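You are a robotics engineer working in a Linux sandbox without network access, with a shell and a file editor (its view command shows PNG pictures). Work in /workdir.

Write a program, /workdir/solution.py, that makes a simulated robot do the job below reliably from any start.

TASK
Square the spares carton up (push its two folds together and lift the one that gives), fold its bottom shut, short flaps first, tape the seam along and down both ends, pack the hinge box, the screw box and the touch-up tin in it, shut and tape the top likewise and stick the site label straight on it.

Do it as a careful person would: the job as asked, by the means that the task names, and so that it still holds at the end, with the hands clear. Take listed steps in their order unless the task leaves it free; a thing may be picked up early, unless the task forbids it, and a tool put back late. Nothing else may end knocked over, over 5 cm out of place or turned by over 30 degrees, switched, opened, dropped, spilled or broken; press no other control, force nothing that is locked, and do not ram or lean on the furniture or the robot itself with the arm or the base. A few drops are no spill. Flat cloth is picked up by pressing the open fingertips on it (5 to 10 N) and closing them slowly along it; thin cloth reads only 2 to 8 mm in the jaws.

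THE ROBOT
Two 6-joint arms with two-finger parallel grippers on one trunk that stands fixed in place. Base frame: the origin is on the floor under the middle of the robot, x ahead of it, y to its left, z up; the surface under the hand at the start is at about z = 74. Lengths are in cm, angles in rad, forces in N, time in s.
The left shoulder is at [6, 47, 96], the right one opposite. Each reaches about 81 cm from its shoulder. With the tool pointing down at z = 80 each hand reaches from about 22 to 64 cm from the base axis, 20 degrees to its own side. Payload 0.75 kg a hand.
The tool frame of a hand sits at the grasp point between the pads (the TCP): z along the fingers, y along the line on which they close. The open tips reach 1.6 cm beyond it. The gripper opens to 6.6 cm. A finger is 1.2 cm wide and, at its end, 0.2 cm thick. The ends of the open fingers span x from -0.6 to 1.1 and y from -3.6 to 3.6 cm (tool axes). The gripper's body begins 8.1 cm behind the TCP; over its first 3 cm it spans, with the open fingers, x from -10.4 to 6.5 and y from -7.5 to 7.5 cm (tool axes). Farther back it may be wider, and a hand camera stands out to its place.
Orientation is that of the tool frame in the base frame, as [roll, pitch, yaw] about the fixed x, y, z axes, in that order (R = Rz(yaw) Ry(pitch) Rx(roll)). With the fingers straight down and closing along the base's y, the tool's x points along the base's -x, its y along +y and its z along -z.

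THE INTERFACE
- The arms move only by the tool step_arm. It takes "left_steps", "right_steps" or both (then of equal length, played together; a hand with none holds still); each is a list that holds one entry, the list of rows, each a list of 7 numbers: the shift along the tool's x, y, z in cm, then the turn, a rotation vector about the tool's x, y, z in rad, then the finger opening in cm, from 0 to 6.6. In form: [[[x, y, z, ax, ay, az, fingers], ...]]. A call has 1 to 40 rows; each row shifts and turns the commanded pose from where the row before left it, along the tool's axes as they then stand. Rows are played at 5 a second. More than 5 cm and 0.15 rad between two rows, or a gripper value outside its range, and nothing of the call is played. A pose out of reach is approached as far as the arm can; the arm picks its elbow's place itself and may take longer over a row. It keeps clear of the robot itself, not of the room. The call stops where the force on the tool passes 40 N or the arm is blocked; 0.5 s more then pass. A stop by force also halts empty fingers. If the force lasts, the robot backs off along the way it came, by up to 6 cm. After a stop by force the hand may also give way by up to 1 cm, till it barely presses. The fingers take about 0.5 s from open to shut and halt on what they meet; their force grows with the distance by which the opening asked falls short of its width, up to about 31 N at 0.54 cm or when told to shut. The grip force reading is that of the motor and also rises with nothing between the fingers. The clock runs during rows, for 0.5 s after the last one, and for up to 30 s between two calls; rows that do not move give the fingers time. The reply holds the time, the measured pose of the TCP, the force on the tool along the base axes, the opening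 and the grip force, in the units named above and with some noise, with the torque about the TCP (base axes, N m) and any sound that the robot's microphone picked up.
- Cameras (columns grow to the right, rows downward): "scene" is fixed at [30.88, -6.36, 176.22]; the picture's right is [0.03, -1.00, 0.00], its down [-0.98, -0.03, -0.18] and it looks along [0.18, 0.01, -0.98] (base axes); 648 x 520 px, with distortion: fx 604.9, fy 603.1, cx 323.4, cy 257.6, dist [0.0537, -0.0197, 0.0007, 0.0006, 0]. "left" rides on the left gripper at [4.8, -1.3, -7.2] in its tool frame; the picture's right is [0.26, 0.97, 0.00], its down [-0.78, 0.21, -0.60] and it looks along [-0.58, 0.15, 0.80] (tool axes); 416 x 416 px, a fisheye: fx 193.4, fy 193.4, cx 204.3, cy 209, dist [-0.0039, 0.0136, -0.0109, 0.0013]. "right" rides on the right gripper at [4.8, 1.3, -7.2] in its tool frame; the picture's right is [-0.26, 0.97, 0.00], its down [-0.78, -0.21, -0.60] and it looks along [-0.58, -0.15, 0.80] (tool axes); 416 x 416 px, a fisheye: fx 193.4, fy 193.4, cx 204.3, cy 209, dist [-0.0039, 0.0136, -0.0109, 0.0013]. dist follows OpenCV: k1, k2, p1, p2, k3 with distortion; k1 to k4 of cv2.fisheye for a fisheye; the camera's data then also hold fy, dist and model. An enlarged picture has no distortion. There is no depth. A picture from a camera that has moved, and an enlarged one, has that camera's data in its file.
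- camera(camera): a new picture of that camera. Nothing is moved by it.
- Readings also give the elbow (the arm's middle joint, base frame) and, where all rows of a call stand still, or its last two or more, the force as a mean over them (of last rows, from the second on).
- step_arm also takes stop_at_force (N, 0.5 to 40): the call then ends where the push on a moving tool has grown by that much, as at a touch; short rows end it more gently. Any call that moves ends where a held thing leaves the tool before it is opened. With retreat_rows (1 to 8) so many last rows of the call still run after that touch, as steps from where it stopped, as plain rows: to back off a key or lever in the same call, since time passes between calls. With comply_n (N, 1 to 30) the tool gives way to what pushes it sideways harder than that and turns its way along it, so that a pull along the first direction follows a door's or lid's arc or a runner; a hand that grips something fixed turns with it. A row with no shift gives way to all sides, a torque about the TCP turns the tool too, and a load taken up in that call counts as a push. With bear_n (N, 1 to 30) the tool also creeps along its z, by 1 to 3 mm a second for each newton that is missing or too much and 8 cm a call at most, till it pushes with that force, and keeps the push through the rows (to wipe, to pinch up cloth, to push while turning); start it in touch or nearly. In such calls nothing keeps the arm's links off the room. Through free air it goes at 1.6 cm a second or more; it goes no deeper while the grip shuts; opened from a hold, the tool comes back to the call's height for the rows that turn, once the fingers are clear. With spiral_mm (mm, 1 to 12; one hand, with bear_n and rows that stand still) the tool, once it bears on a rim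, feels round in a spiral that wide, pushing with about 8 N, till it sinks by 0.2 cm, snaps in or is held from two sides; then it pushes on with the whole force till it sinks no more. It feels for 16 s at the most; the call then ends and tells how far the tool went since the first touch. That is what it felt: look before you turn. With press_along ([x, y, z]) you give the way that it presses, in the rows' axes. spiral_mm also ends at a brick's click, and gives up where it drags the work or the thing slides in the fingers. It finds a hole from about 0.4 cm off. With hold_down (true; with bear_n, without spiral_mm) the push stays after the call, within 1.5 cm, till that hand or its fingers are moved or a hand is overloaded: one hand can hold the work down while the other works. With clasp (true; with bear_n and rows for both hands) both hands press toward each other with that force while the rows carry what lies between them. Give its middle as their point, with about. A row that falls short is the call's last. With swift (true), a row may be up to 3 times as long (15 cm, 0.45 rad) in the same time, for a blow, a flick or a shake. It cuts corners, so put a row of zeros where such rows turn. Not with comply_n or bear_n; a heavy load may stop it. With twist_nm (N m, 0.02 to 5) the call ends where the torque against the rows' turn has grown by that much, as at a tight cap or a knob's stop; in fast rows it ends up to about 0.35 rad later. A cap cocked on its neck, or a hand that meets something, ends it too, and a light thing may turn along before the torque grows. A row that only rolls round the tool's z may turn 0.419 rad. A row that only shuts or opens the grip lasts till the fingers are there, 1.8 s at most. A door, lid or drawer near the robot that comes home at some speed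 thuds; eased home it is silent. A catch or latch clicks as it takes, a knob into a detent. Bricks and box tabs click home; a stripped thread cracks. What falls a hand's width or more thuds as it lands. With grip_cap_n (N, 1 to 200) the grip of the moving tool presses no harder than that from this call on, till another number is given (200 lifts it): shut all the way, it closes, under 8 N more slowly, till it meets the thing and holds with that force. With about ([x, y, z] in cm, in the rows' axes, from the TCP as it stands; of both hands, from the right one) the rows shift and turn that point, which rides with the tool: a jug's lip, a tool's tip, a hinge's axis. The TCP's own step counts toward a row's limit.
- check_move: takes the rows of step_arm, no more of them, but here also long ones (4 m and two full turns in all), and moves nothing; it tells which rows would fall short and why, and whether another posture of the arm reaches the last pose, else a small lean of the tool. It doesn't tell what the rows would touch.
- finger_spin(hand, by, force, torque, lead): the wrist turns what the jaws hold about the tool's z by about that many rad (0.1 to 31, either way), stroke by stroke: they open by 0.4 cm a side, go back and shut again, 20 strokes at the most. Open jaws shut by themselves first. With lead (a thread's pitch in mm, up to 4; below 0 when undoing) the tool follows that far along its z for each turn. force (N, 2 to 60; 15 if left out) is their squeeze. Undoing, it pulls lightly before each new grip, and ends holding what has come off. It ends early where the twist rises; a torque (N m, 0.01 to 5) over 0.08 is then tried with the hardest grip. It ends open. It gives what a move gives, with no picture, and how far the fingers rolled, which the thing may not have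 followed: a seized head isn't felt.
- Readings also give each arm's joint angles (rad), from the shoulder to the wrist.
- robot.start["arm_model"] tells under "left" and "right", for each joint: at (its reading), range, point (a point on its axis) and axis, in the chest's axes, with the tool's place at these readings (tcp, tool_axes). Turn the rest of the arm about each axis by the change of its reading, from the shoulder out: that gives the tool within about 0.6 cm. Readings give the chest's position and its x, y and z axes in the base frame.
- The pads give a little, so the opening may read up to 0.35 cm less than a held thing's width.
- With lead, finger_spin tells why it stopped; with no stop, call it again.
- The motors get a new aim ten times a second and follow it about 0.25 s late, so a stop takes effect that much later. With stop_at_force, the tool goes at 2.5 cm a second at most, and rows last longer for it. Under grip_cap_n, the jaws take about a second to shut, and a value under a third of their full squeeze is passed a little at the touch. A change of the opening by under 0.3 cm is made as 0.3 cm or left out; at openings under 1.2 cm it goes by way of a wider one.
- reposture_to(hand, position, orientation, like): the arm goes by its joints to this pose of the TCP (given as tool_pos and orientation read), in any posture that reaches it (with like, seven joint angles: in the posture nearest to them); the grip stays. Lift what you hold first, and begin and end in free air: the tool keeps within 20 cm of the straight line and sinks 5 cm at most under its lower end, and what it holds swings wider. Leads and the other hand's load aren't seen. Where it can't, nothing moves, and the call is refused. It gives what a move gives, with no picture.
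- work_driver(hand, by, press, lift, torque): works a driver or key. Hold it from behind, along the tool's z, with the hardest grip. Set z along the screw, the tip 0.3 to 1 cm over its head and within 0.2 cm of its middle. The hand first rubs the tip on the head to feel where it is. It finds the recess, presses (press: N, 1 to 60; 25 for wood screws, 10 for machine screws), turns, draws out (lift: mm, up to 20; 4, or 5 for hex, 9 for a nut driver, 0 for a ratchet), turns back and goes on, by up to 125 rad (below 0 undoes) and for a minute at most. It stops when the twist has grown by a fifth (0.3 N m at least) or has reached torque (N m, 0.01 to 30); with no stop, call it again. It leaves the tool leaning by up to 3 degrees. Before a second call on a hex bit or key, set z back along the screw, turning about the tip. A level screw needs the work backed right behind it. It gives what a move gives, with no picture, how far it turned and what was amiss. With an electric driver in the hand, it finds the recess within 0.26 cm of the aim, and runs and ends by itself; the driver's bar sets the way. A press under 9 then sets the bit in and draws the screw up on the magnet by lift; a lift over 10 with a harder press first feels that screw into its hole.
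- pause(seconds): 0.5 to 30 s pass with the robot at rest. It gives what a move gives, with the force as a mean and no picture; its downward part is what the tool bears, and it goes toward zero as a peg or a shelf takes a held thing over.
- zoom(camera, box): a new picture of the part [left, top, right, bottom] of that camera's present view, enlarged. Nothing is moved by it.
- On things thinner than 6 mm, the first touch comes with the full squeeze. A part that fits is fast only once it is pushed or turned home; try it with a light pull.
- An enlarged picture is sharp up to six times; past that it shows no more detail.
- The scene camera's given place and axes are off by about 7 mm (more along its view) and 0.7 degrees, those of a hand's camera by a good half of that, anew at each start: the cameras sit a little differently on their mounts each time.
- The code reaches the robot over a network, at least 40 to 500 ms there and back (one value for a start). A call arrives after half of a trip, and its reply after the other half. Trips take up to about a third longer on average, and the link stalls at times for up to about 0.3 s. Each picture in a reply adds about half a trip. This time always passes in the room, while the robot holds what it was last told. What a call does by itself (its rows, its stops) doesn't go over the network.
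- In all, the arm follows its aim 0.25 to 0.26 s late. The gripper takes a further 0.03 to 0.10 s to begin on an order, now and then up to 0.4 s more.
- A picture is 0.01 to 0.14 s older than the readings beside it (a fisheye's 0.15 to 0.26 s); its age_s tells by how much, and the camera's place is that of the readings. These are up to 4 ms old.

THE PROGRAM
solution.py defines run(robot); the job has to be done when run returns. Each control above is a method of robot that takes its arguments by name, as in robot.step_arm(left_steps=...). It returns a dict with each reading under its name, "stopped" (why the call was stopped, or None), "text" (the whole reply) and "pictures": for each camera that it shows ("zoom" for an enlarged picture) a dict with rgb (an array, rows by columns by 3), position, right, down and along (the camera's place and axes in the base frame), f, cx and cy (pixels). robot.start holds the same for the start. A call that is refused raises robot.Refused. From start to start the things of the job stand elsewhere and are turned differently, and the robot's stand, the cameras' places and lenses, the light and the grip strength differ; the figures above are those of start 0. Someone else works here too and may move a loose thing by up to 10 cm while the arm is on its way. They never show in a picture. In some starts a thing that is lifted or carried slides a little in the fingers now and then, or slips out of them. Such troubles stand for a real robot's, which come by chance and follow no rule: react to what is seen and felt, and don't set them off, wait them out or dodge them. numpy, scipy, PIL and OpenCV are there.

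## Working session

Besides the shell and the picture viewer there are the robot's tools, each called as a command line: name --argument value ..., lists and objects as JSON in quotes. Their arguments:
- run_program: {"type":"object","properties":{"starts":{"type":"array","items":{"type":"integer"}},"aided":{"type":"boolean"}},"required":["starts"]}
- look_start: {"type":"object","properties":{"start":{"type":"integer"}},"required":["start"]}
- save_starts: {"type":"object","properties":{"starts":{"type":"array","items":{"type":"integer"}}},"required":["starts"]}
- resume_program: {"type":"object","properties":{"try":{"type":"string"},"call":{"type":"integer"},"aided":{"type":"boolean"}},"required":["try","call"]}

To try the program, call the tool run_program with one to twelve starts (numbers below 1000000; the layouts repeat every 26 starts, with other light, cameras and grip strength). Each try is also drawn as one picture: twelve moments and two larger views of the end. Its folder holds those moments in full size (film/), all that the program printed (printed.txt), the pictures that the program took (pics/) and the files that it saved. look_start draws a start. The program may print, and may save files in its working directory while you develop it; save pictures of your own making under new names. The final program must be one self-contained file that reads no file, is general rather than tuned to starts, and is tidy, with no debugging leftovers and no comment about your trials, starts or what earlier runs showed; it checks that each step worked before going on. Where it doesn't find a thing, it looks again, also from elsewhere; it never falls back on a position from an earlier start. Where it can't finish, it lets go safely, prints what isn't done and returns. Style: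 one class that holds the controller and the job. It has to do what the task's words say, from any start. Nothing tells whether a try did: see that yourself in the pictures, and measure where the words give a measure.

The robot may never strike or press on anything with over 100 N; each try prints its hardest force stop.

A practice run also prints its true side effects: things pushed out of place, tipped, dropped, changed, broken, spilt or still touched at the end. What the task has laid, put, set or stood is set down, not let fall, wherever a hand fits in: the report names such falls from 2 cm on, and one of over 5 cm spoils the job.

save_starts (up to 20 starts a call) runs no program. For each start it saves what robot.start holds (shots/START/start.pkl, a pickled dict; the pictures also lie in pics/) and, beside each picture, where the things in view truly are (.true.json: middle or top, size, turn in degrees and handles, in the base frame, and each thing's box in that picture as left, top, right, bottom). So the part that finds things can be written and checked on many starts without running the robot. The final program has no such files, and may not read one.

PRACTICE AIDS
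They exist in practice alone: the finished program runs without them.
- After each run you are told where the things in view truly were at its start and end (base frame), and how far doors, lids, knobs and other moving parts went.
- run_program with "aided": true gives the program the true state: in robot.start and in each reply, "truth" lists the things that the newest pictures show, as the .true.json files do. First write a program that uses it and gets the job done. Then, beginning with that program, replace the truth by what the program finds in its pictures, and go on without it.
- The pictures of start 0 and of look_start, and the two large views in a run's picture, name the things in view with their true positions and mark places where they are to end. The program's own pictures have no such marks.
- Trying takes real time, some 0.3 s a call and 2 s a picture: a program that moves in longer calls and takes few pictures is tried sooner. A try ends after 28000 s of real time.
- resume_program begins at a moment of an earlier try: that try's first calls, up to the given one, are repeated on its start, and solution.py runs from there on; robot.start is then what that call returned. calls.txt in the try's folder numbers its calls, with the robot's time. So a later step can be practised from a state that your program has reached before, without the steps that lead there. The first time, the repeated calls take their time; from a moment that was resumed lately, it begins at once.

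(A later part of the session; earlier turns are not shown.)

```bash
cd /workdir/src && cat 45_planning.py 50_seeing.py 55_finding.py
```

```text
    # ------------------------------------------------------------ planning

    def trace(self, script):
        """Follows a script on paper: the postures for its free steps, what each pose has to spare (cm) and the balls that it sweeps."""
        postures, spares, swept = {}, [], []
        for hand in HANDS:
            runs, jaw, load = [], self.jaw[hand], self.load[hand]
            for number, step in enumerate(script):
                jaw, poses = step.get('jaws', {}).get(hand, jaw), step.get(hand, [])
                for T in [poses] if isinstance(poses, np.ndarray) else poses:
                    load = step.get('load', load)
                    if step.get('free') or not runs:
                        runs.append((number, []))
                    runs[-1][1].append((inv(footing(hand, self.errors[hand])) @ T, jaw, load))
            for number, run in runs:
                qs, spare = self.chain(hand, [T for T, _, _ in run], 0)
                if min(spare) < 1:
                    qs, spare = max((qs, spare), self.chain(hand, [T for T, _, _ in run], 1), key=lambda option: np.minimum(option[1], 1).sum())
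                postures[number] = qs[0]
                for room, q, (_, jaw, load) in zip(spare, qs, run):
                    swept.append(self.balls(hand, q, jaw, load))
                    spares.append(min(room, strength(hand, q, load['weight']), gap(swept[-1], STAND['plate']) + 1.6))
        for points in (step['passes'] for step in script if 'passes' in step):
            swept.append(np.column_stack([points, np.zeros(len(points))]))
        return postures, spares, swept

    def chain(self, hand, poses, flipped):
        qs, spare = [ik(hand, poses[0], flipped)[0]], []
        for T in poses:
            q, reach = ik_near(hand, T, qs[-1])
            qs.append(q)
            bend = (q[4] - np.array([0, self.errors[hand][4]])) * (-1 if flipped else 1)
            spare.append(min(reach + 0.3, 25 * self.room(hand, q), np.interp(bend.min(), (-2, 0.07, 0.14, 0.27, 2), (-40, 0.6, 1.3, 2, 40))))
        return qs[1:], spare

    def margins(self, script, names):
        """All that a script has to spare: in reach, which weighs most, from these obstacles and on the table's top."""
        _, spares, swept = self.trace(script)
        starts, balls = np.cumsum([0] + [len(b) for b in swept[:-1]]), np.vstack(swept)
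        clear = np.min([gaps(balls, obstacle) for name, obstacle in (self.obstacles | self.planned).items() if name in names], axis=0)
        support = [step['rests'][:, 0].min() - self.edges[0] + 3.5 for step in script if 'rests' in step]
        return np.r_[np.minimum(spares, 4 * np.array(spares) - 4.4), np.minimum.reduceat(clear, starts), support]

    def arrange(self, script, usual):
        """The values (x, y, yaw, ...) near the usual ones that leave the script most room."""
        def values(x):
            return np.array(usual) + (x - 10) * np.array([2, 2, 4, 2, 2, 2])[:len(x)]

        def shortfalls(x):
            return np.r_[np.maximum(0, 2 - self.margins(script(values(x)), FIXED)) ** 1.5, 0.1 * (x - 10)]
        results = []
        for first in ((0, 0), (-2, -2), (0, -3), (-1, 2), (0, 4)):
            results.append(least_squares(shortfalls, 10 + np.pad(first, (0, len(usual) - 2)), diff_step=0.003, x_scale=0.1,
                                         xtol=0.003, ftol=0.02, max_nfev=12))
            if results[-1].fun.max() < 2.5:
                break
        return values(min(results, key=lambda result: result.cost).x)

    def choose(self, script, options, names):
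        """The first of the options that leaves the script room enough, else the one that leaves most; and that room."""
        best = (None, -math.inf)
        for option in options:
            best = max(best, (option, self.margins(script(*option), names).min()), key=lambda pair: pair[1])
            if best[1] > 0.8:
                break
        return best

    def best(self, script, options, names=('plate', 'label', 'leaflet')):
        return script(*self.choose(script, options, names)[0])

    def play(self, script, first=0, last=None):
        """Carries out a script, or this part of it."""
        postures, spares, _ = self.trace(script)
        if min(spares, default=1) < 0.6:
            raise RuntimeError('the work is out of reach')
        shifts, self.heard = dict.fromkeys(HANDS, 0 * Z), []
        for number, step in list(enumerate(script))[first:last]:
            hand = 'left' if 'left' in step else 'right'
            self.load[hand] = step.get('load', self.load[hand])
            if step.get('free'):
                jaw = step.get('jaws', self.jaw)[hand]
                if jaw != self.jaw[hand] or np.abs(postures[number] - self.q[hand]) @ SWEEP > 5:
                    self.travel(hand, postures[number], jaw)
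            else:
                self.move(**{key: [shifted(T, shifts[key]) for T in np.reshape(value, (-1, 4, 4))] if key in HANDS else value
                             for key, value in step.items() if key not in REMARKS})
            self.settle(*step.get('settle', ()))
            for hand in step.get('feel', ()):
                shifts[hand] = (self.tool(hand) - self.aim(hand))[2, 3] * Z
                if shifts[hand][2] > 0.4:
                    raise RuntimeError(f'the {hand} hand did not come down to the table')
            if any(not 0.05 < self.width(hand) < 0.9 for hand in step.get('holding', ())):
                raise RuntimeError('a flap is not in the jaws')
            if step.get('sound') == 'rip':
                shifts['right'] = self.coax(script[number - 1], step, shifts['right'])
            elif step.get('sound') and step['sound'] not in self.heard:
                raise RuntimeError('the tape did not ' + step['sound'])

    def lag(self, force):
        """How far the gun's roller is off its place along the carton, as this push prises the jaws open."""
        R = self.tool('right')[:3, :3]
        way = np.cross(R[:, 0], R @ self.load['right']['point']) * max(0, self.width('right') - 2.2) / 2.05
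        return -np.sign(way @ force) * (way - (way @ unit(force)) * unit(force))

    def coax(self, before, step, shift):
        """Till the tape is heard to take, rolls over the last stretch again, harder and farther to each side; gives the shift to go on with."""
        T, force = step['right'], step['push']['right']
        start, across = before['right'] if 'sound' in before else T, (T @ inv(self.grip_on_gun))[:3, 2]
        first = aside = shift @ across
        for gain, more in ((1.2, 0), (1.25, 0), (1.25, 1.1), (1.25, -1.1), (1.5, 0), (1.5, 1.5), (1.5, -1.5)):
            if 'rip' in self.heard:
                break
            gain, aside = gain if self.width('right') < 2.3 else 1, first + more
            old, shift = shift, aside * across - self.lag(force)
            way = [shifted(T, old), shifted(start, aside * across - 0.5 * unit(force)), shifted(start, shift), shifted(blend(start, T, 1.2), shift)]
            self.move(right=way, push={'right': np.outer((0, 0, gain, gain), force)}, speed=5)
        if 'rip' not in self.heard:
            raise RuntimeError('the tape does not take')
        self.heard = []
        return aside * across - self.lag(force)

    # ------------------------------------------------------------ looking

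    def view(self, camera, picture):
        """A picture with what is needed to measure in it."""
        if camera not in self.grey:
            self.grey[camera] = table_grey(picture)
        arms = [self.balls(h, self.joints(h), self.width(h)) for h in HANDS if h != camera]
        if camera in HANDS:
            arms.append(carried(self.tool(camera), finger_balls(self.width(camera)) * [1, 1, 1, 1.35]))
        view = {'camera': camera, 'picture': picture, 'image': balanced(picture, self.grey[camera]),
                'arms': np.vstack(arms), 'mount': camera_pose(picture)}
        if camera in HANDS:
            view.update(motors=self.motors(camera), mount=inv(self.reading(camera)) @ view['mount'])
        return view

    def look(self, camera):
        return self.view(camera, self.call('camera', camera=camera)['pictures'][camera])

    def looks(self, name):
        """Views by the scene camera and by each empty hand that is near the thing."""
        near = [h for h in HANDS if self.load[h] is NO_LOAD and norm(self.aim(h)[:2, 3] - self.spots[name][:2]) < 42]
        self.latest = [self.look(camera) for camera in (*near, 'scene')]
        return self.latest

    def eye(self, view, error=None):
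        """Where the camera of a view truly was."""
        camera = view['camera']
        error = self.errors[camera] if error is None else error
        T = view['mount'] @ offset(error[-6:])
        return footing(camera, error) @ fk(camera, view['motors'] + error[:6]) @ T if camera in HANDS else T

    def overhead(self, views, points, names):
        """The maps of the named colours at these points, blended from all views, and the weight that each view has at each point."""
        sums, weights = dict.fromkeys(names, 0), []
        for view in views:
            eye = self.eye(view)
            maps, way = colours(view, project(view['picture'], eye, points)), eye[:3, 3] - points
            weight = maps['known'] * ramp(way[..., 2] / norm(way), 0.55, 0.9) * (way @ eye[:3, 2] < 0)
            weights.append(np.float32(weight * ~hidden(eye[:3, 3], points, view['arms']) * np.minimum(view['picture']['f'] / norm(way), 10)))
            for c in names:
                sums[c] = sums[c] + (maps[c].T * weights[-1].T).T
        return {c: np.float32(sums[c].T / (sum(weights).T + 0.05)).T for c in names}, np.array(weights)

    def table_edge(self, views, points, contrast):
        """The first row of these points on the table's plane at which the table ends in a straight line, or the view does."""
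        maps, weights = self.overhead(views, points, ['rgb'])
        balls = np.insert(points.reshape(-1, 3), 3, 2.5, axis=1)
        bare = np.min([gaps(balls, self.obstacles[name]) for name in ('carton', 'label', 'gun', *GOODS)], axis=0) > 0
        usable = (weights.sum(axis=0) > 1) & bare.reshape(points.shape[:2])
        change = np.ma.masked_array(maps['rgb'][4:] - maps['rgb'][:-4], np.dstack([~(usable[4:] & usable[:-4])] * 3))
        strength = norm(np.ma.median(change, axis=1).filled(1))
        return points[3 + np.argmax(np.r_[strength, 1] > contrast), 0]

    def seam(self, view, rim):
        """The dark line between the long flaps: how plain it is, how far it lies off the rim's middle and how far it is turned."""
        best, across = (0, 0, 0), np.arange(-50, 51) * 0.06
        maps, weights = self.overhead([view], app(rim, grid(np.arange(-44, 45) / 4, across, 0)), ['rgb', 'card'])
        light = maps['rgb'].mean(axis=2) + 0.05
        beside, card = (np.minimum(np.roll(a, 7, 1), np.roll(a, -7, 1)) for a in (light, maps['card'] * (weights[0] > 0.3)))
        groove = np.clip(1 - light / beside, 0, 0.5) * card
        for turn in np.arange(-7, 7.1, 0.25):
            line = sum(np.roll(row, -round((i - 44) / 4 * sin(turn) / 0.06)) for i, row in enumerate(groove)) / 4
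            best = max(best, (line.max() - np.median(line), across[line.argmax()], turn))
        return best

    def match(self, views, name, spot, reach, turns):
        """The best match of a thing within reach (cm) of a spot and at these turns from it: its score, up to 1, and its spot."""
        parts = shape(name, spot)
        height = max(p[1][2, 3] for p in parts)
        radius = max(norm(p[1][:2, 3] - spot[:2]) + norm(p[2]) for p in parts) + 2
        step = max(0.3, radius / 50)
        inner, outer = (np.arange(-int(r / step), int(r / step) + 1) * step for r in (radius, radius + reach))
        maps, weights = self.overhead(views, grid(spot[0] + outer, spot[1] + outer, height), {p[0] for p in parts} - {'any'})
        unseen = np.float32(0.35 * ramp(weights.sum(axis=0), 0.5, 0))
        origin = np.average([self.eye(view)[:3, 3] for view in views], axis=0, weights=weights.sum(axis=(1, 2)) + 1e-9)
        best = (-1, spot)
        for turn in turns:
            turned = np.r_[spot[:2], spot[2] + turn, spot[3:]]
            seen, score = cast(origin, grid(spot[0] + inner, spot[1] + inner, height), shape(name, turned)), 0
            for colour, values in maps.items():
                inside = seen == colour
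                around = (cv2.blur(np.float32(inside), (9, 9)) > 0.1) & ~inside & (seen != 'any')
                template = np.float32(inside / max(1, inside.sum()) - around / max(1, around.sum()))
                score = score + cv2.matchTemplate(values + unseen, template, cv2.TM_CCORR) / len(maps)
            where = np.array(np.unravel_index(score.argmax(), score.shape))
            if score.max() > best[0]:
                best = (float(score.max()), np.r_[turned[:2] + (where - (len(score) - 1) / 2) * step, turned[2:]])
        return best

    def fit(self, views, spots, reaches, calibrate=False):
        """Moves the things (and the cameras' and joints' errors) till their outlines lie on those in the views.

        Gives the spots, and for each thing the share of its outline that the better views show there.
        """
        state = {name: np.array(spot, float) for name, spot in spots.items()}
        prior = {name: (spot.copy(), spread(spot)) for name, spot in state.items()}
        for camera in {view['camera'] for view in views} if calibrate else ():
            state[camera] = self.errors[camera].copy()
            prior[camera] = (0, ERROR_SPREAD[camera in HANDS])
        ends = np.cumsum([0] + [len(x) for x in state.values()])
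        columns = {key: slice(a, b) for key, a, b in zip(state, ends, ends[1:])}
        for reach in reaches:
            bodies = {name: [shape(name, state[name] + d) for d in nudges(prior[name][1])] for name in spots}
            slopes, misses, noise, shares = [], [], [], {name: [0.0] for name in spots}
            for view in views:
                camera, picture = view['camera'], view['picture']
                eyes = [self.eye(view, state[camera] + d) for d in nudges(prior[camera][1])] if calibrate else [self.eye(view)]
                for name, body in bodies.items():
                    index, local, found, normal, count = outline(view, eyes[0], body[0], reach)
                    if len(index) < 4:
                        continue
                    points = [placed_points(parts, index, local) for parts in body]
                    slope = np.zeros((len(index), ends[-1]))
                    for key, pairs in ((name, [(eyes[0], p) for p in points]), (camera, [(e, points[0]) for e in eyes])):
                        miss = np.column_stack([((project(picture, *pair) - found) * normal).sum(axis=1) for pair in pairs])
                        if key in columns:
                            slope[:, columns[key]] = (miss[:, 1:] - miss[:, :1]) / NUDGE
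                    pixel = norm(points[0] - eyes[0][:3, 3]) / picture['f']
                    slopes.append(slope), misses.append(miss[:, 0]), noise.append(np.hypot(0.4, max(0.06, reach / 5) / pixel))
                    shares[name].append((np.abs(miss[:, 0]) < np.hypot(0.8, 0.2 / pixel)).sum() / max(count, 20))
            if not slopes:
                return spots, dict.fromkeys(spots, 0.0)
            noise = np.concatenate(noise)
            slope, miss = np.vstack(slopes) / noise[:, None], np.concatenate(misses) / noise
            drift, step = np.concatenate([(state[key] - prior[key][0]) / prior[key][1] for key in state]), np.zeros(ends[-1])
            for _ in range(8):
                weighted = slope.T / (1 + (miss + slope @ step) ** 2) / 6
                step = -np.linalg.solve(weighted @ slope + np.eye(ends[-1]), weighted @ miss + drift)
            for key in state:
                state[key] += step[columns[key]] * prior[key][1]
        for camera in state.keys() - spots.keys():
            if camera in HANDS:
                self.q[camera] = self.q[camera] + (state[camera] - self.errors[camera])[:6]
            self.errors[camera] = state[camera]
        return {name: state[name] for name in spots}, {name: sorted(found)[-1 - len(found) // 5] for name, found in shares.items()}

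    # ------------------------------------------------------------ finding the things

    def note(self, name, spot):
        self.spots[name] = np.array(spot, float)
        self.obstacles['carton' if name in CARTON else name] = bulk(name, spot)
        if name in CARTON:
            self.state = name

    def seek(self, name, spot, views, reach=12, search=False):
        """Looks for a thing at a spot, then within reach (cm) of there; gives how well it fits, and where."""
        def fitted(guess):
            spots, shares = self.fit(views, {name: guess}, (2, 1.2, 0.7, 0.4, 0.3))
            return shares[name], spots[name]
        result = (0, None) if search else fitted(spot)
        if result[0] > 0.8:
            return result
        return max(result, fitted(self.match(views, name, spot, reach, TURNS.get(name, range(-24, 25, 6)))[1]), key=lambda pair: pair[0])

    def find(self, name, views, reach=12, search=False):
        share, spot = self.seek(name, self.spots[name], views, reach, search)
        if share > 0.4:
            self.note(name, spot)
        return share > 0.4

    def identify(self):
        """Finds the carton, and with that in which of its possible states it is."""
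        views, guesses = self.looks(self.state), [(state, self.spots[state]) for state in self.possible or [self.state]]
        guesses += [(state, np.r_[spot[:3], corner]) for state, spot in guesses if state == 'lying' for corner in (20, 45)]
        share, spot, state = max(((*self.seek(*guess, views), guess[0]) for guess in guesses), key=lambda fit: fit[0])
        if self.possible == tuple(RIM):
            shut = self.shows('lit card', app(placed(spot, RIM['inverted']), [(x, y, 0) for x in range(-9, 10) for y in (-5, 0, 5)])) > 0.85
            state = 'inverted' if shut else 'upright'
            share, spot = self.seek(state, np.r_[spot[:3], self.spots[state][3:]], views)
        if share > 0.5:
            self.note(state, spot)
        else:
            self.locate(state)
        self.possible = ()
        return state

    def withdraw(self, *hands):
        for hand in hands or HANDS:
            if np.abs(self.q[hand] - self.rest[hand]).max() > 0.1:
                self.travel(hand, self.rest[hand], speed=25)

    def resting(self, hand, camera):
        """A posture to wait in, in which the arm hides little of the bench from a camera at this place."""
        bench = grid(np.arange(26, 60, 2), np.arange(-34, 20, 2), TABLE + 8)
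        postures = [REST + [turn, lean, -lean, 0, 0, 0] for lean in (0, -0.3) for turn in (0, -0.4, -0.8, 0.3)]
        return min(postures, key=lambda q: hidden(camera, bench, self.balls(hand, q) + [0, 0, 0, 1.5]).mean() + 0.03 * norm(q - REST))

    def above(self, hand, place):
        """The pose from which a hand's camera looks down on a place, past its fingers."""
        way = (place - shoulder(hand)) * [1, 1, 0]
        wrist = shoulder(hand) + np.clip(norm(way) - 4, 24, 45) * unit(way) + 33 * Z
        return back(pose(wrist, axes(place - wrist, -way)), -HAND)

    def locate(self, name, guess=None, reach=12):
        """Finds a thing from where the hands are or, failing that, with a hand's camera over it."""
        if guess is not None:
            self.note(name, guess)
        if not self.find(name, self.looks(name), reach):
            hand = 'left' if self.spots[name][1] > -5 and not self.push['left'].any() or self.load['right']['weight'] else 'right'
            self.withdraw(hand)
            scene = self.look('scene')
            self.travel(hand, self.above(hand, placed(self.spots[name])[:3, 3]))
            if not self.find(name, [scene, self.look(hand)], 2 * reach):
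                raise RuntimeError(f'the {name} {"carton " * (name in CARTON)}is not to be seen')
        return self.spots[name]

    def shows(self, colour, points):
        """The share of this colour at those of the points that the latest views can see; 0.5 if they see none."""
        maps, weights = self.overhead(self.latest, np.array([points]), [colour])
        return np.average(maps[colour], weights=weights.sum(axis=0)) if weights.max() > 1 else 0.5

    def confirm(self, colour, points, complaint):
        if self.shows(colour, points) < 0.35:
            raise RuntimeError(complaint)

    def approach(self, name, script, camera=None):
        """Plays a script's first, free steps, following the thing if it has been moved meanwhile; gives the script as it then stands.

        If a hand's camera is named, the hand closes in by one more step, and the script is aimed by that camera alone.
        """
        for _ in range(4):
            before, steps = self.spots[name], script()
            hands = [hand for step in steps[:2] for hand in HANDS if step.get('free') and hand in step]
            self.play(steps, 0, len(hands) + bool(camera))
            if self.find(name, [self.look(camera)] if camera else self.looks(name)) and change(self.spots[name], before) < 1.5:
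                self.note(name, self.spots[name] if camera else before)
                return script()
            self.withdraw(*hands)
            if change(self.locate(name, before), before) < 1:
                self.play(script(), 0, len(hands))
                return script()
        raise RuntimeError('the work does not keep still')

    def sights(self, hand, target):
        """Postures, as unlike as can be, from which a hand's camera sees the target."""
        found, random = [], np.random.default_rng(0)
        heading, other = math.degrees(math.atan2(*(target - shoulder(hand))[1::-1])), self.balls(OTHER[hand], self.q[OTHER[hand]])
        for _ in range(600):
            wrist = shoulder(hand) + Rz(heading + random.uniform(-35, 35)) @ [random.uniform(28, 56), 0, random.uniform(4, 30)]
            R = axes(target - wrist, -Rz(heading)[:, 0]) @ Rz(random.uniform(-100, 100)) @ Ry(random.uniform(-5, 30)) @ Rx(random.uniform(-25, 25))
            q, spare = ik(hand, pose(wrist + HAND * R[:, 2], R))
            if spare > 2 and self.room(hand, q) > 0.3 and q[4] > 0.4:
                balls = self.balls(hand, q)
                if min(gap(balls, obstacle) for obstacle in self.obstacles.values()) > 3 and gap_between(balls, other) > 5:
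                    found.append(q)
        chosen = [self.q[hand]]
        for _ in range(9):
            chosen.append(max(found, key=lambda q: norm((q - np.array(chosen)) * [2, 2, 2, 1, 1.5, 0.7]).min()))
        for i in range(1, 9):
            chosen[i:] = sorted(chosen[i:], key=lambda q: np.abs(q - chosen[i - 1]).max())
        return chosen[1:]

    def survey(self):
        """Looks at the bench from many sides, to find all things and how far the joints and cameras are off."""
        self.obstacles['unknown'] = block(pose([60, 0, 78]), [200, 200, 12]) + block(pose([80, -15, 90]), [40, 80, 26])
        self.spots = {name: np.array(middle, float) for name, (middle, _) in SEARCH.items()}
        camera = np.array(self.robot.start['pictures']['scene']['position'])
        self.obstacles['camera'] = block(pose(camera), [8, 8, 8])
        self.rest = {hand: self.resting(hand, camera) for hand in HANDS}
        self.withdraw()
        views = [self.look('scene')]
        if not self.find('flat', views, SEARCH['flat'][1], True):
            self.locate('flat')
        first = self.spots['flat']
        for hand in HANDS:
            for q in self.sights(hand, app(placed(first), [0, -8.5, 1])):
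                self.travel(hand, q, speed=25)
                views.append(self.look(hand))
            for x, y in ((42, 22), (50, 32)) if hand == 'left' else ((48, -52),):
                self.travel(hand, pose([x, y, 100], DOWN @ Ry(10)), speed=25)
                views.append(self.look(hand))
            self.withdraw(hand)
        if norm((self.locate('flat') - first) * [1, 1, 0.3]) > 1.2:
            raise RuntimeError('the carton was moved during the survey')
        spots, shares = self.fit(views, {'flat': first}, (5, 4, 3, 2, 1.2, 0.7, 0.4), calibrate=True)
        if shares['flat'] < 0.3:
            raise RuntimeError('the views do not agree')
        self.note('flat', spots['flat'])
        for name in ('label', 'gun', *GOODS):
            if not self.find(name, views, SEARCH[name][1], True):
                self.locate(name, reach=SEARCH[name][1])
        things = {name: self.spots[name] for name in ('flat', 'label', 'gun', *GOODS)}
        for name, spot in self.fit(views, things, (0.7, 0.4, 0.3), calibrate=True)[0].items():
            self.note(name, spot)
        self.note('leaflet', self.match(views, 'leaflet', self.spots['leaflet'], SEARCH['leaflet'][1], TURNS['leaflet'])[1])
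        front = self.table_edge(views, grid(np.arange(39, 19, -0.25), np.arange(-60, 30, 0.5), TABLE), 0.09)[0]
        left = self.table_edge(views, grid(np.arange(front + 2, 72, 0.5), np.arange(24, 50, 0.25), TABLE).swapaxes(0, 1), 0.2)[1]
        self.edges = (front, left)
        del self.obstacles['unknown']
```

```bash
cd /workdir/src && cat 60_job.py 90_run.py
```

```text
    # ------------------------------------------------------------ making room

    def plan(self):
        """Chooses where on this bench each part of the work is done."""
        def shutting(state, spot):
            rim, later = placed(spot, RIM[state]), placed(spot + DRIFT[state], RIM[state])
            return [*tucking(rim, RESTING[state]), *closing(later), *taping(state, spot + DRIFT[state], gun_grip(), 141, NEAR[state]),
                    dict(rests=footprint(spot), passes=hull(placed(spot), 18, 0)), *(labelling(later, label_grip()) if state == 'upright' else ())]

        def starting(state, spot):
            return creasing(state, np.r_[spot[:3], 90]) + carrying(state, spot, at['shut', state], 1.2)

        def filling(spot):
            return packing('hinge box', spot)[:3] + packing('screw box', spot)[:3]
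        at = self.stations
        for name, script, usual in (
                (('shut', 'inverted'), lambda spot: shutting('inverted', spot), (42, -11, 160)),
                (('shut', 'upright'), lambda spot: shutting('upright', spot), (44, -10, 158)),
                ('square', lambda v: squaring(v[:3], v[3]), (44.5, np.clip(self.spots['flat'][1], -14, -6), 0, 1)),
                (('crease', 'inverted'), lambda v: standing_up(np.r_[at['square'][:3], 76], v[3:], v[:3])[4:] + starting('inverted', v),
                 (39, -2, 90, 38, -2, 1)),
                ('flip', lambda spot: sliding(at['shut', 'inverted'], spot) + flipping(spot, spot), (40, -10, 175)),
                (('crease', 'upright'), lambda spot: carrying('upright', at['flip'], spot, 1.2) + filling(spot) + starting('upright', spot), (40, -2, 90))):
            at[name] = self.arrange(script, usual)
            self.reserve(script(at[name]))
        self.planned['packing'] = block(placed(at['crease', 'upright']), [27, 20, 40])

    def reserve(self, script):
        """Adds what a script sweeps near the table to the zone that is kept free of the goods."""
        balls = np.vstack([self.zone, *self.trace(script)[2]])
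        self.zone = balls[balls[:, 2] - balls[:, 3] < TABLE + 7]

    def serves(self, spot, station, script):
        """Whether a script that is planned for a station can as well be played at this spot."""
        here, there = (self.margins(script(place), FIXED).min() for place in (spot, station))
        return here > min(1, there - 0.7) or change(spot, station) < 1

    def make_room(self, script=()):
        """Sets aside the goods that lie in the way of the work, this script included, or where the carton would keep the hand from them."""
        def in_the_way(name):
            return gap(self.zone, self.obstacles[name]) < 1.5 or self.best_hold(name, True, ('plate', 'label', 'packing'))[1] < 0.3
        self.reserve(script)
        for _ in range(6):
            crowding = list(filter(in_the_way, GOODS))
            if not crowding:
                return
            name = max(crowding, key=lambda name: min(1, self.best_hold(name, False)[1]))
            self.park(name, self.pick(name, False))
        raise RuntimeError('the goods are still in the way')

    def free_spot(self, name, hold):
        """A free spot, not far off, for the thing in the left hand."""
        def worth(spot):
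            outline = app(placed(spot), ring)
            balls = np.column_stack([outline, np.zeros(len(outline))])
            room = min(outline[:, 0].min() - self.edges[0], self.edges[1] - outline[:, 1].max(),
                       gap(self.zone, bulk(name, spot)) - 1.5, gap(balls, self.planned['packing']) - 8,
                       *(gap(balls, self.obstacles[other]) - 2 for other in ('label', 'carton', *GOODS) if other in self.obstacles))
            return min(room, 2.5) - 0.02 * norm((spot - self.spots[name])[:2])
        ring = np.array(list(itertools.product((-0.5, 0, 0.5), (-0.5, 0.5), [0.5]))) * GOODS[name]
        spots = [np.array(spot) for spot in itertools.product(np.arange(self.edges[0] + 4, 62, 2), np.arange(self.edges[1] - 4.5, 12, -2), (0, 90))]
        options = [(spot + [0, 0, turn],) for spot in sorted(spots, key=worth, reverse=True)[:15] for turn in (0, 180)]
        return self.choose(lambda spot: parking(name, spot, hold), options, self.obstacles.keys() - {'table'})[0][0]

    def best_hold(self, name, to_pack, names=None):
        """The hold on one of the goods and the way to lift it that keep clear of all else, and the room that they leave."""
        spot, length = self.spots[name], GOODS[name][0]
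        away = -2.5 * Rz(self.spots['label'][2])[:, 0]
        turns = sorted(range(0, 360, 30) if name == 'tin' else (0, 180), key=lambda turn: abs(wrap(spot[2] + turn + 20)))
        alongs = [0] if name == 'tin' else np.array((0.5, 0.1, 1) if to_pack else (0, 1, -1)) * 0.35 * (length - 5)
        styles = itertools.product((0, 16, -16), (0 * away, away), alongs, [PITCH] if to_pack else [0, PITCH, 35], turns)
        options = [(goods_hold(along, turn, pitch), draw, tilt) for tilt, draw, along, pitch, turn in styles]
        return self.choose(functools.partial(taking, name, spot), options, names or self.obstacles.keys() - {'table', name})

    def pick(self, name, to_pack):
        """Takes one of the goods with the left hand; gives the hand's pose in the thing's frame."""
        script = self.approach(name, lambda: taking(name, self.spots[name], *self.best_hold(name, to_pack)[0]), 'left')
        self.play(script, 1, 4)
        self.check_width(name)
        hold = self.best_hold(name, to_pack)[0][0] @ inv(self.aim('left')) @ self.tool('left')
        del self.obstacles[name]
        self.in_hand, self.load['left'] = (name, hold), goods_load(name, hold)
        self.play(script[4:])
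        return hold

    def check_width(self, name):
        if abs(self.width('left') - GOODS[name][1] - 0.05) > 0.6:
            raise RuntimeError(f'the {name} is not in the jaws')

    def put(self, name, script):
        try:
            self.play(script, 0, 3)
            self.check_width(name)
        except RuntimeError:
            if self.tool('left')[2, 3] < script[0]['left'][2, 3] - 2:
                self.move(left=script[0]['left'], speed=8)
            raise
        self.leave(*self.in_hand)
        self.play(script, 3)

    def leave(self, name, hold):
        """Notes that the thing which the left hand carried now lies under that hand."""
        T, self.in_hand = self.tool('left') @ inv(hold), None
        self.note(name, np.r_[T[:2, 3], math.degrees(math.atan2(T[1, 0], T[0, 0]))])

    def park(self, name, hold):
        self.put(name, parking(name, self.free_spot(name, hold), hold))
        self.find(name, [self.look('left')], 5)

    # ------------------------------------------------------------ making up the carton

    def bring_flat(self):
        """Brings the flat carton to where both hands can square it."""
        def by_way_of(place):
            via = np.r_[place, self.spots['flat'][2]]
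            return dragging(self.spots['flat'], via, ['right']) + dragging(via, station, HANDS)

        def script():
            spot = self.spots['flat']
            for steps in (self.best(functools.partial(shifting, spot, station), itertools.product((20, 35, 8), (1, -1)), FIXED),
                          dragging(spot, station, HANDS)):
                if self.margins(steps, ('label', 'gun')).min() > -0.5 or change(spot, station) < 3:
                    return steps
            return by_way_of(self.arrange(by_way_of, station[:2]))[:4]
        station, aside = self.stations['square'][:3], self.stations['square'][3]
        for _ in range(6):
            if self.serves(self.locate('flat'), station, lambda spot: squaring(spot, aside)):
                return
            self.make_room(script())
            self.play(self.approach('flat', script))
            self.note('flat', station)
            self.withdraw()
        raise RuntimeError('the flat carton does not follow the hands')

    def lever(self):
        """Pushes the folds together and lifts the right one. Pushed too low, it does not give; too high, the pad slips over it."""
        def span():
            return norm(app(self.tool('left'), [0.6, 0, 1.6]) - app(self.tool('right'), BLADE))
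        height = 1.0
        for _ in range(8):
            self.bring_flat()
            self.make_room(squaring(self.spots['flat'], self.stations['square'][3]))
            self.play(self.approach('flat', lambda: squeezing(self.spots['flat'], height)))
            spot, shut = self.spots['flat'], span()
            if shut > 39.5:
                self.play(levering(spot))
                if 37.8 < span() < shut - 0.9:
                    return np.r_[spot, 35]
                self.play(lowering(spot), 0, 1)
            height += 0.11 if span() > 39.5 else -0.14
            self.play(lowering(spot), 1)
            self.withdraw()
        raise RuntimeError('the flat carton does not give')

    def square_up(self):
        def script():
            steps = propping(self.spots['lying'])
            if self.margins(steps, FIXED).min() < -0.8:
                raise RuntimeError('there is no room for the hands by the half open carton')
            return steps
        if self.state == 'lying' and self.spots['lying'][3] < 12:
            self.note('flat', self.spots['lying'][:3])
        if self.state == 'flat':
            spot = self.lever()
        elif self.spots['lying'][3] > 55:
            return
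        else:
            self.play(self.approach('lying', script))
            spot = self.spots['lying']
        if self.transform(self.best(raising, [(spot, aside) for aside in range(13)], FIXED), 'lying', np.r_[spot[:3], 72])[3] < 55:
            raise RuntimeError('the carton did not stay open')

    def transform(self, script, state, spot):
        """Plays a script that is to leave the carton in another state at this spot, and finds it there."""
        self.spots[state], self.possible = spot, (self.state, state)
        self.play(script)
        self.note(state, spot)
        self.withdraw()
        if self.identify() != state:
            raise RuntimeError(f'the carton is still {self.state}')
        return self.spots[state]

    def review(self, state, spot):
        """Takes the hands away and finds the carton, which should now be in this state at this spot."""
        self.note(state, spot)
        self.withdraw()
        return self.locate(state)

    def inspect(self, along, across):
        """Finds the shut carton with the right hand's camera aimed at this point of its lid."""
        self.travel('right', self.above('right', app(placed(self.spots[self.state], RIM[self.state]), [along, across, 0])), 6.6)
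        return self.locate(self.state)

    def stand_up(self):
        def script():
            return standing_up(self.spots['lying'], turn, station)
        station = self.stations['crease', 'inverted']
        if self.state == 'lying':
            turn = self.arrange(lambda turn: standing_up(self.spots['lying'], turn, station)[4:], station[3:])
            self.transform(self.approach('lying', script), 'inverted', np.r_[station[:3], 90, 0, 0, 0, 0])

    def carry(self, purpose):
        """Brings the open carton to its station for this purpose."""
        state, station = self.state, self.stations[purpose, self.state]
        for tolerance in (1, 1.3, 2):
            if change(self.spots[state], station) < tolerance:
                return
            self.play(self.approach(state, lambda: carrying(state, self.spots[state], station, 1.2)))
            self.review(state, np.r_[station[:3], self.spots[state][3:]])
        raise RuntimeError('the carton does not stay where it is put')

    def fold_shorts(self):
        state = self.state
        self.carry('crease')
        self.play(self.approach(state, lambda: creasing(state, self.spots[state])))
        spot = self.review(state, np.r_[self.spots[state][:4], [RESTING[state]] * 2, self.spots[state][6:]])
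        points = [app(flap(placed(spot, RIM[state]), i, RESTING[state]), [along, 0, 4]) for i in (0, 1) for along in (-3, 0, 3)]
        self.confirm('lit card', points, 'the short flaps did not stay down')

    def fold_longs(self):
        """Folds the long flaps over the short ones; the left hand goes on holding them."""
        state = self.state
        if self.spots[state][7] < 20:
            self.carry('shut')
            self.play(self.approach(state, lambda: tucking(placed(self.spots[state], RIM[state]), RESTING[state])))
            if self.locate(state, np.r_[self.spots[state][:4], 82, 82, 0, 30])[7] < 20:
                raise RuntimeError('the first long flap did not go over the short ones')
        spot = self.spots[state]
        self.note(state, np.r_[spot[:6], 25, 40])
        self.play(self.best(closing, itertools.product([placed(spot, RIM[state])], (45, 37, 30), (0, 15, -15))))
        self.note(state, np.r_[spot[:3], [90] * 5])
        self.find_seam()

    def find_seam(self):
        state = self.state
        rim = placed(self.inspect(-6, 2), RIM[state])
        self.confirm('lit card', app(rim, [(x, y, 0) for x in (-2, 0) for y in (-2, -1, 1, 2)]), 'the long flaps are not shut')
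        plain, across, turn = max(self.seam(view, rim) for view in self.latest if view['camera'] != 'left')
        if plain > 2:
            self.note(state, self.spots[state] + np.r_[across * rim[:2, 1], turn, [0] * 5])

    def turn_over(self):
        def script(spot):
            return flipping(spot, station)
        station = self.stations['flip']
        if self.state == 'inverted':
            for _ in range(3):
                if abs(self.spots['inverted'][2] - station[2]) < 8 and self.serves(self.spots['inverted'], station, script):
                    break
                self.play(self.approach('inverted', lambda: sliding(self.spots['inverted'], station)))
                self.review('inverted', np.r_[station, [90] * 5])
            self.make_room(script(self.spots['inverted']))
            self.transform(self.approach('inverted', lambda: script(self.spots['inverted'])), 'upright', np.r_[station, 90, 0, 0, 0, 0])

    def pack(self, name):
        if np.any(np.abs(app(inv(placed(self.spots['upright'])), placed(self.spots[name])[:3, 3])) > (11, 7.5, 1)):
            self.carry('crease')
            hold = self.pick(name, True)
            self.put(name, self.approach('upright', lambda: packing(name, self.spots['upright'], hold[2, 3])))
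        del self.obstacles[name]

    # ------------------------------------------------------------ tape and label

    def take_gun(self):
        steps = self.approach('gun', lambda: self.best(fetching, itertools.product([self.spots['gun']], TWISTS, ROLLS), NEAR_GUN), 'right')
        self.play(steps, 1, 4)
        if not 1.6 < self.width('right') < 2.6:
            raise RuntimeError('the gun is not in the jaws')
        del self.obstacles['gun']
        self.grip_on_gun = gun_grip()
        self.play(steps, 4)

    def check_grip(self):
        """Sees how the gun now sits in the right hand."""
        views = [self.look('right'), self.look('scene')]
        T = gun_grip() @ inv(self.tool('right'))
        views[0]['arms'], views[1]['arms'] = np.zeros((0, 4)), carried(T, views[1]['arms'][:-len(GUN_BALLS) - 8])
        for view in views:
            view.update(mount=T @ self.eye(view), camera='known')
        spots, shares = max((self.fit(views, {'slip': (0, 0, swing)}, (1.2, 0.7, 0.4, 0.2, 0.15)) for swing in (-14, -6, 1, 8, 16, 28)),
                            key=lambda result: result[1]['slip'])
        if shares['slip'] < 0.3 or not 1.6 < self.width('right') < 2.6:
            raise RuntimeError('the gun has slipped')
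        self.grip_on_gun = inv(slipped(spots['slip'])) @ gun_grip()
        self.load['right'] = gun_load(self.grip_on_gun)

    def lay_gun_down(self):
        options = [(self.spots['gun'] + [0, 0, turn], self.grip_on_gun, roll) for turn in TWISTS for roll in (*ROLLS, 0)]
        option = self.choose(returning, options, NEAR_GUN)[0]
        self.play(returning(*option))
        self.note('gun', option[0])

    def tape(self):
        styles = sorted(itertools.product(range(142, 112, -4), range(9, 31, 3), (0, 4, 8)), key=lambda style: np.dot(style, (-1, 1, 2)))
        self.move(push={'left': -26 * Z})
        self.take_gun()
        for last in (1, None):
            self.check_grip()
            self.play(self.best(functools.partial(taping, self.state, self.spots[self.state], self.grip_on_gun), styles), 0, last)

    def shut(self):
        self.fold_longs()
        self.attempt(self.tape, self.find_seam, ['right'])

    def put_gun_back(self):
        if self.load['right']['weight']:
            self.check_grip()
            self.lay_gun_down()
        rim = placed(self.review(self.state, self.spots[self.state]), RIM[self.state])
        self.confirm('tape', app(rim, [(along, 1, 0) for along in range(-11, 12)]), 'the tape is not on the seam')

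    def clear_feeder(self):
        """Chooses how to take the label, and draws the carton aside if it is in the way of that."""
        def sequel(turn, step):
            return drawing(start, start + step) * bool(step.any()) + labelling(placed(start + step, RIM['upright']), label_grip(turn))

        def roomy(turn, step):
            return gap(swept[turn], bulk('upright', start + step)) > min(3, 1 + norm(step))
        peels = {turn: peeling(self.spots['label'], label_grip(turn)) for turn in (-15, -30, -45)}
        rooms = {turn: min(0.8, self.margins(script, ['plate']).min()) for turn, script in peels.items()}
        swept = {turn: np.vstack(self.trace(peels[turn])[2]) for turn in peels if rooms[turn] == max(rooms.values())}
        steps = np.pad(list(itertools.product(range(-8, 9, 2), range(-26, 1, 2))), ((0, 0), (0, 6)))
        options = sorted(itertools.product(swept, steps), key=lambda option: norm(option[1]) - 0.6 * option[0])
        for _ in range(4):
            start = self.spots['upright']
            (turn, step), _ = self.choose(sequel, (option for option in options if roomy(*option)), FIXED)
            if not step.any():
                return label_grip(turn)
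            self.play(self.approach('upright', lambda: drawing(self.spots['upright'], start + step)))
            self.review('upright', start + step)
        raise RuntimeError('the carton is still in front of the feeder')

    def peel_label(self):
        if self.load['left'] is not LABEL_LOAD:
            self.grip_on_label = self.clear_feeder()
            steps = self.approach('label', lambda: peeling(self.spots['label'], self.grip_on_label))
            self.play(steps, 0, 4)
            if self.width('left') > 0.35:
                raise RuntimeError('the jaws have caught the feeder')
            self.play(steps, 4)
            if self.seek('label', self.spots['label'], [self.look('scene')])[0] > 0.55:
                self.load['left'] = NO_LOAD
                raise RuntimeError('the label is still on its feeder')

    def stick_label(self):
        def script():
            return labelling(placed(self.spots['upright'], RIM['upright']), self.grip_on_label)
        if self.load['left'] is LABEL_LOAD:
            self.inspect(-4, -5)
            self.play(self.approach('upright', script), 0, 2)
            for _ in range(3):
                error = self.label_error('hanging label', LABEL_START, self.looks('upright'))
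                if change(error, (0, 0, 0)) < 0.5:
                    break
                self.grip_on_label = inv(placed(error, 0)) @ self.grip_on_label
                self.play(script(), 1, 2)
            self.play(script(), 2)
        self.withdraw('left')
        self.play(smoothing(placed(self.spots['upright'], RIM['upright'])))
        self.inspect(-4, -3)
        if change(self.label_error('stuck label', LABEL_START + 1.6 * X, self.latest), (0, 0, 0)) > 2:
            print('The label is on the carton, but not straight.')
        self.withdraw()

    def label_error(self, name, place, views):
        """How far the label's near edge is off this place on the lid, and how far it is turned against the seam."""
        carton = self.spots['upright']
        frame = placed(carton) @ pose(place)
        spots, shares = max((self.fit(views, {name: np.r_[frame[:2, 3], carton[2] + turn]}, (2, 1.2, 0.7, 0.4, 0.3)) for turn in (180, 165, 195, 150, 210)),
                            key=lambda result: result[1][name])
        if shares[name] < 0.3:
            raise RuntimeError('the label is not over the carton')
        return np.r_[app(inv(frame), [*spots[name][:2], 0])[:2], wrap(spots[name][2] - carton[2] - 180)]

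    # ------------------------------------------------------------ the whole job

    def let_go(self, hands):
        """Frees the hands from the work; what they carry is put down first."""
        self.relax(*hands)
        loaded = [hand for hand in hands if self.load[hand]['weight'] and self.width(hand) > 1.2]
        empty = [hand for hand in hands if hand not in loaded and self.load[hand] is not LABEL_LOAD]
        self.load.update(dict.fromkeys(empty, NO_LOAD))
        dropped = self.in_hand if 'left' in empty else None
        if dropped:
            self.leave(*dropped)
        self.move(jaws={hand: np.clip(self.width(hand) + 1, 3, 6.6) if hand in empty else self.jaw[hand] for hand in hands}, wait=2)
        for hand in hands:
            with contextlib.suppress(RuntimeError):
                self.move(**{hand: shifted(back(self.aim(hand), 3), 3 * Z)}, speed=8)
            if hand == 'left' and hand in loaded:
                self.park(*self.in_hand)
            elif hand in loaded:
                with contextlib.suppress(RuntimeError):
                    self.check_grip()
                self.lay_gun_down()
            self.withdraw(hand)
        if dropped:
            self.find(dropped[0], [self.look('scene')])

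    def attempt(self, step, check, hands=HANDS, tries=4):
        """Does a step; after a mishap it frees these hands, checks how things stand and starts the step anew."""
        for number in range(tries):
            try:
                if number:
                    self.let_go(hands)
                if number and self.stations:
                    check()
                return step()
            except RuntimeError as mishap:
                if number == tries - 1:
                    raise
                self.report(mishap)

    def report(self, mishap):
        print(f'Trying again, as {mishap}.')

    def work(self):
        steps = [('look the bench over', self.survey), ('plan the work', self.plan), ('make room', self.make_room),
                 ('square the carton up', self.square_up), ('stand it bottom up', self.stand_up),
                 ('fold the short bottom flaps', self.fold_shorts), ('shut and tape the bottom', self.shut),
                 ('lay the gun aside', self.put_gun_back), ('turn the carton over', self.turn_over),
                 *((f'pack the {name}', functools.partial(self.pack, name)) for name in GOODS),
                 ('fold the short top flaps', self.fold_shorts), ('shut and tape the top', self.shut), ('put the gun back', self.put_gun_back),
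                 ('peel the label off', self.peel_label), ('stick it on', self.stick_label)]
        for number, (_, step) in enumerate(steps):
            try:
                self.attempt(step, self.identify)
            except Exception as mishap:
                print(f'Stopping, as {mishap}. Not done: {", ".join(what for what, _ in steps[number:])}.')
                with contextlib.suppress(RuntimeError):
                    self.let_go(HANDS)
                return
        print('The carton is packed, taped and labelled.')


def run(robot):
    Packer(robot).work()
```

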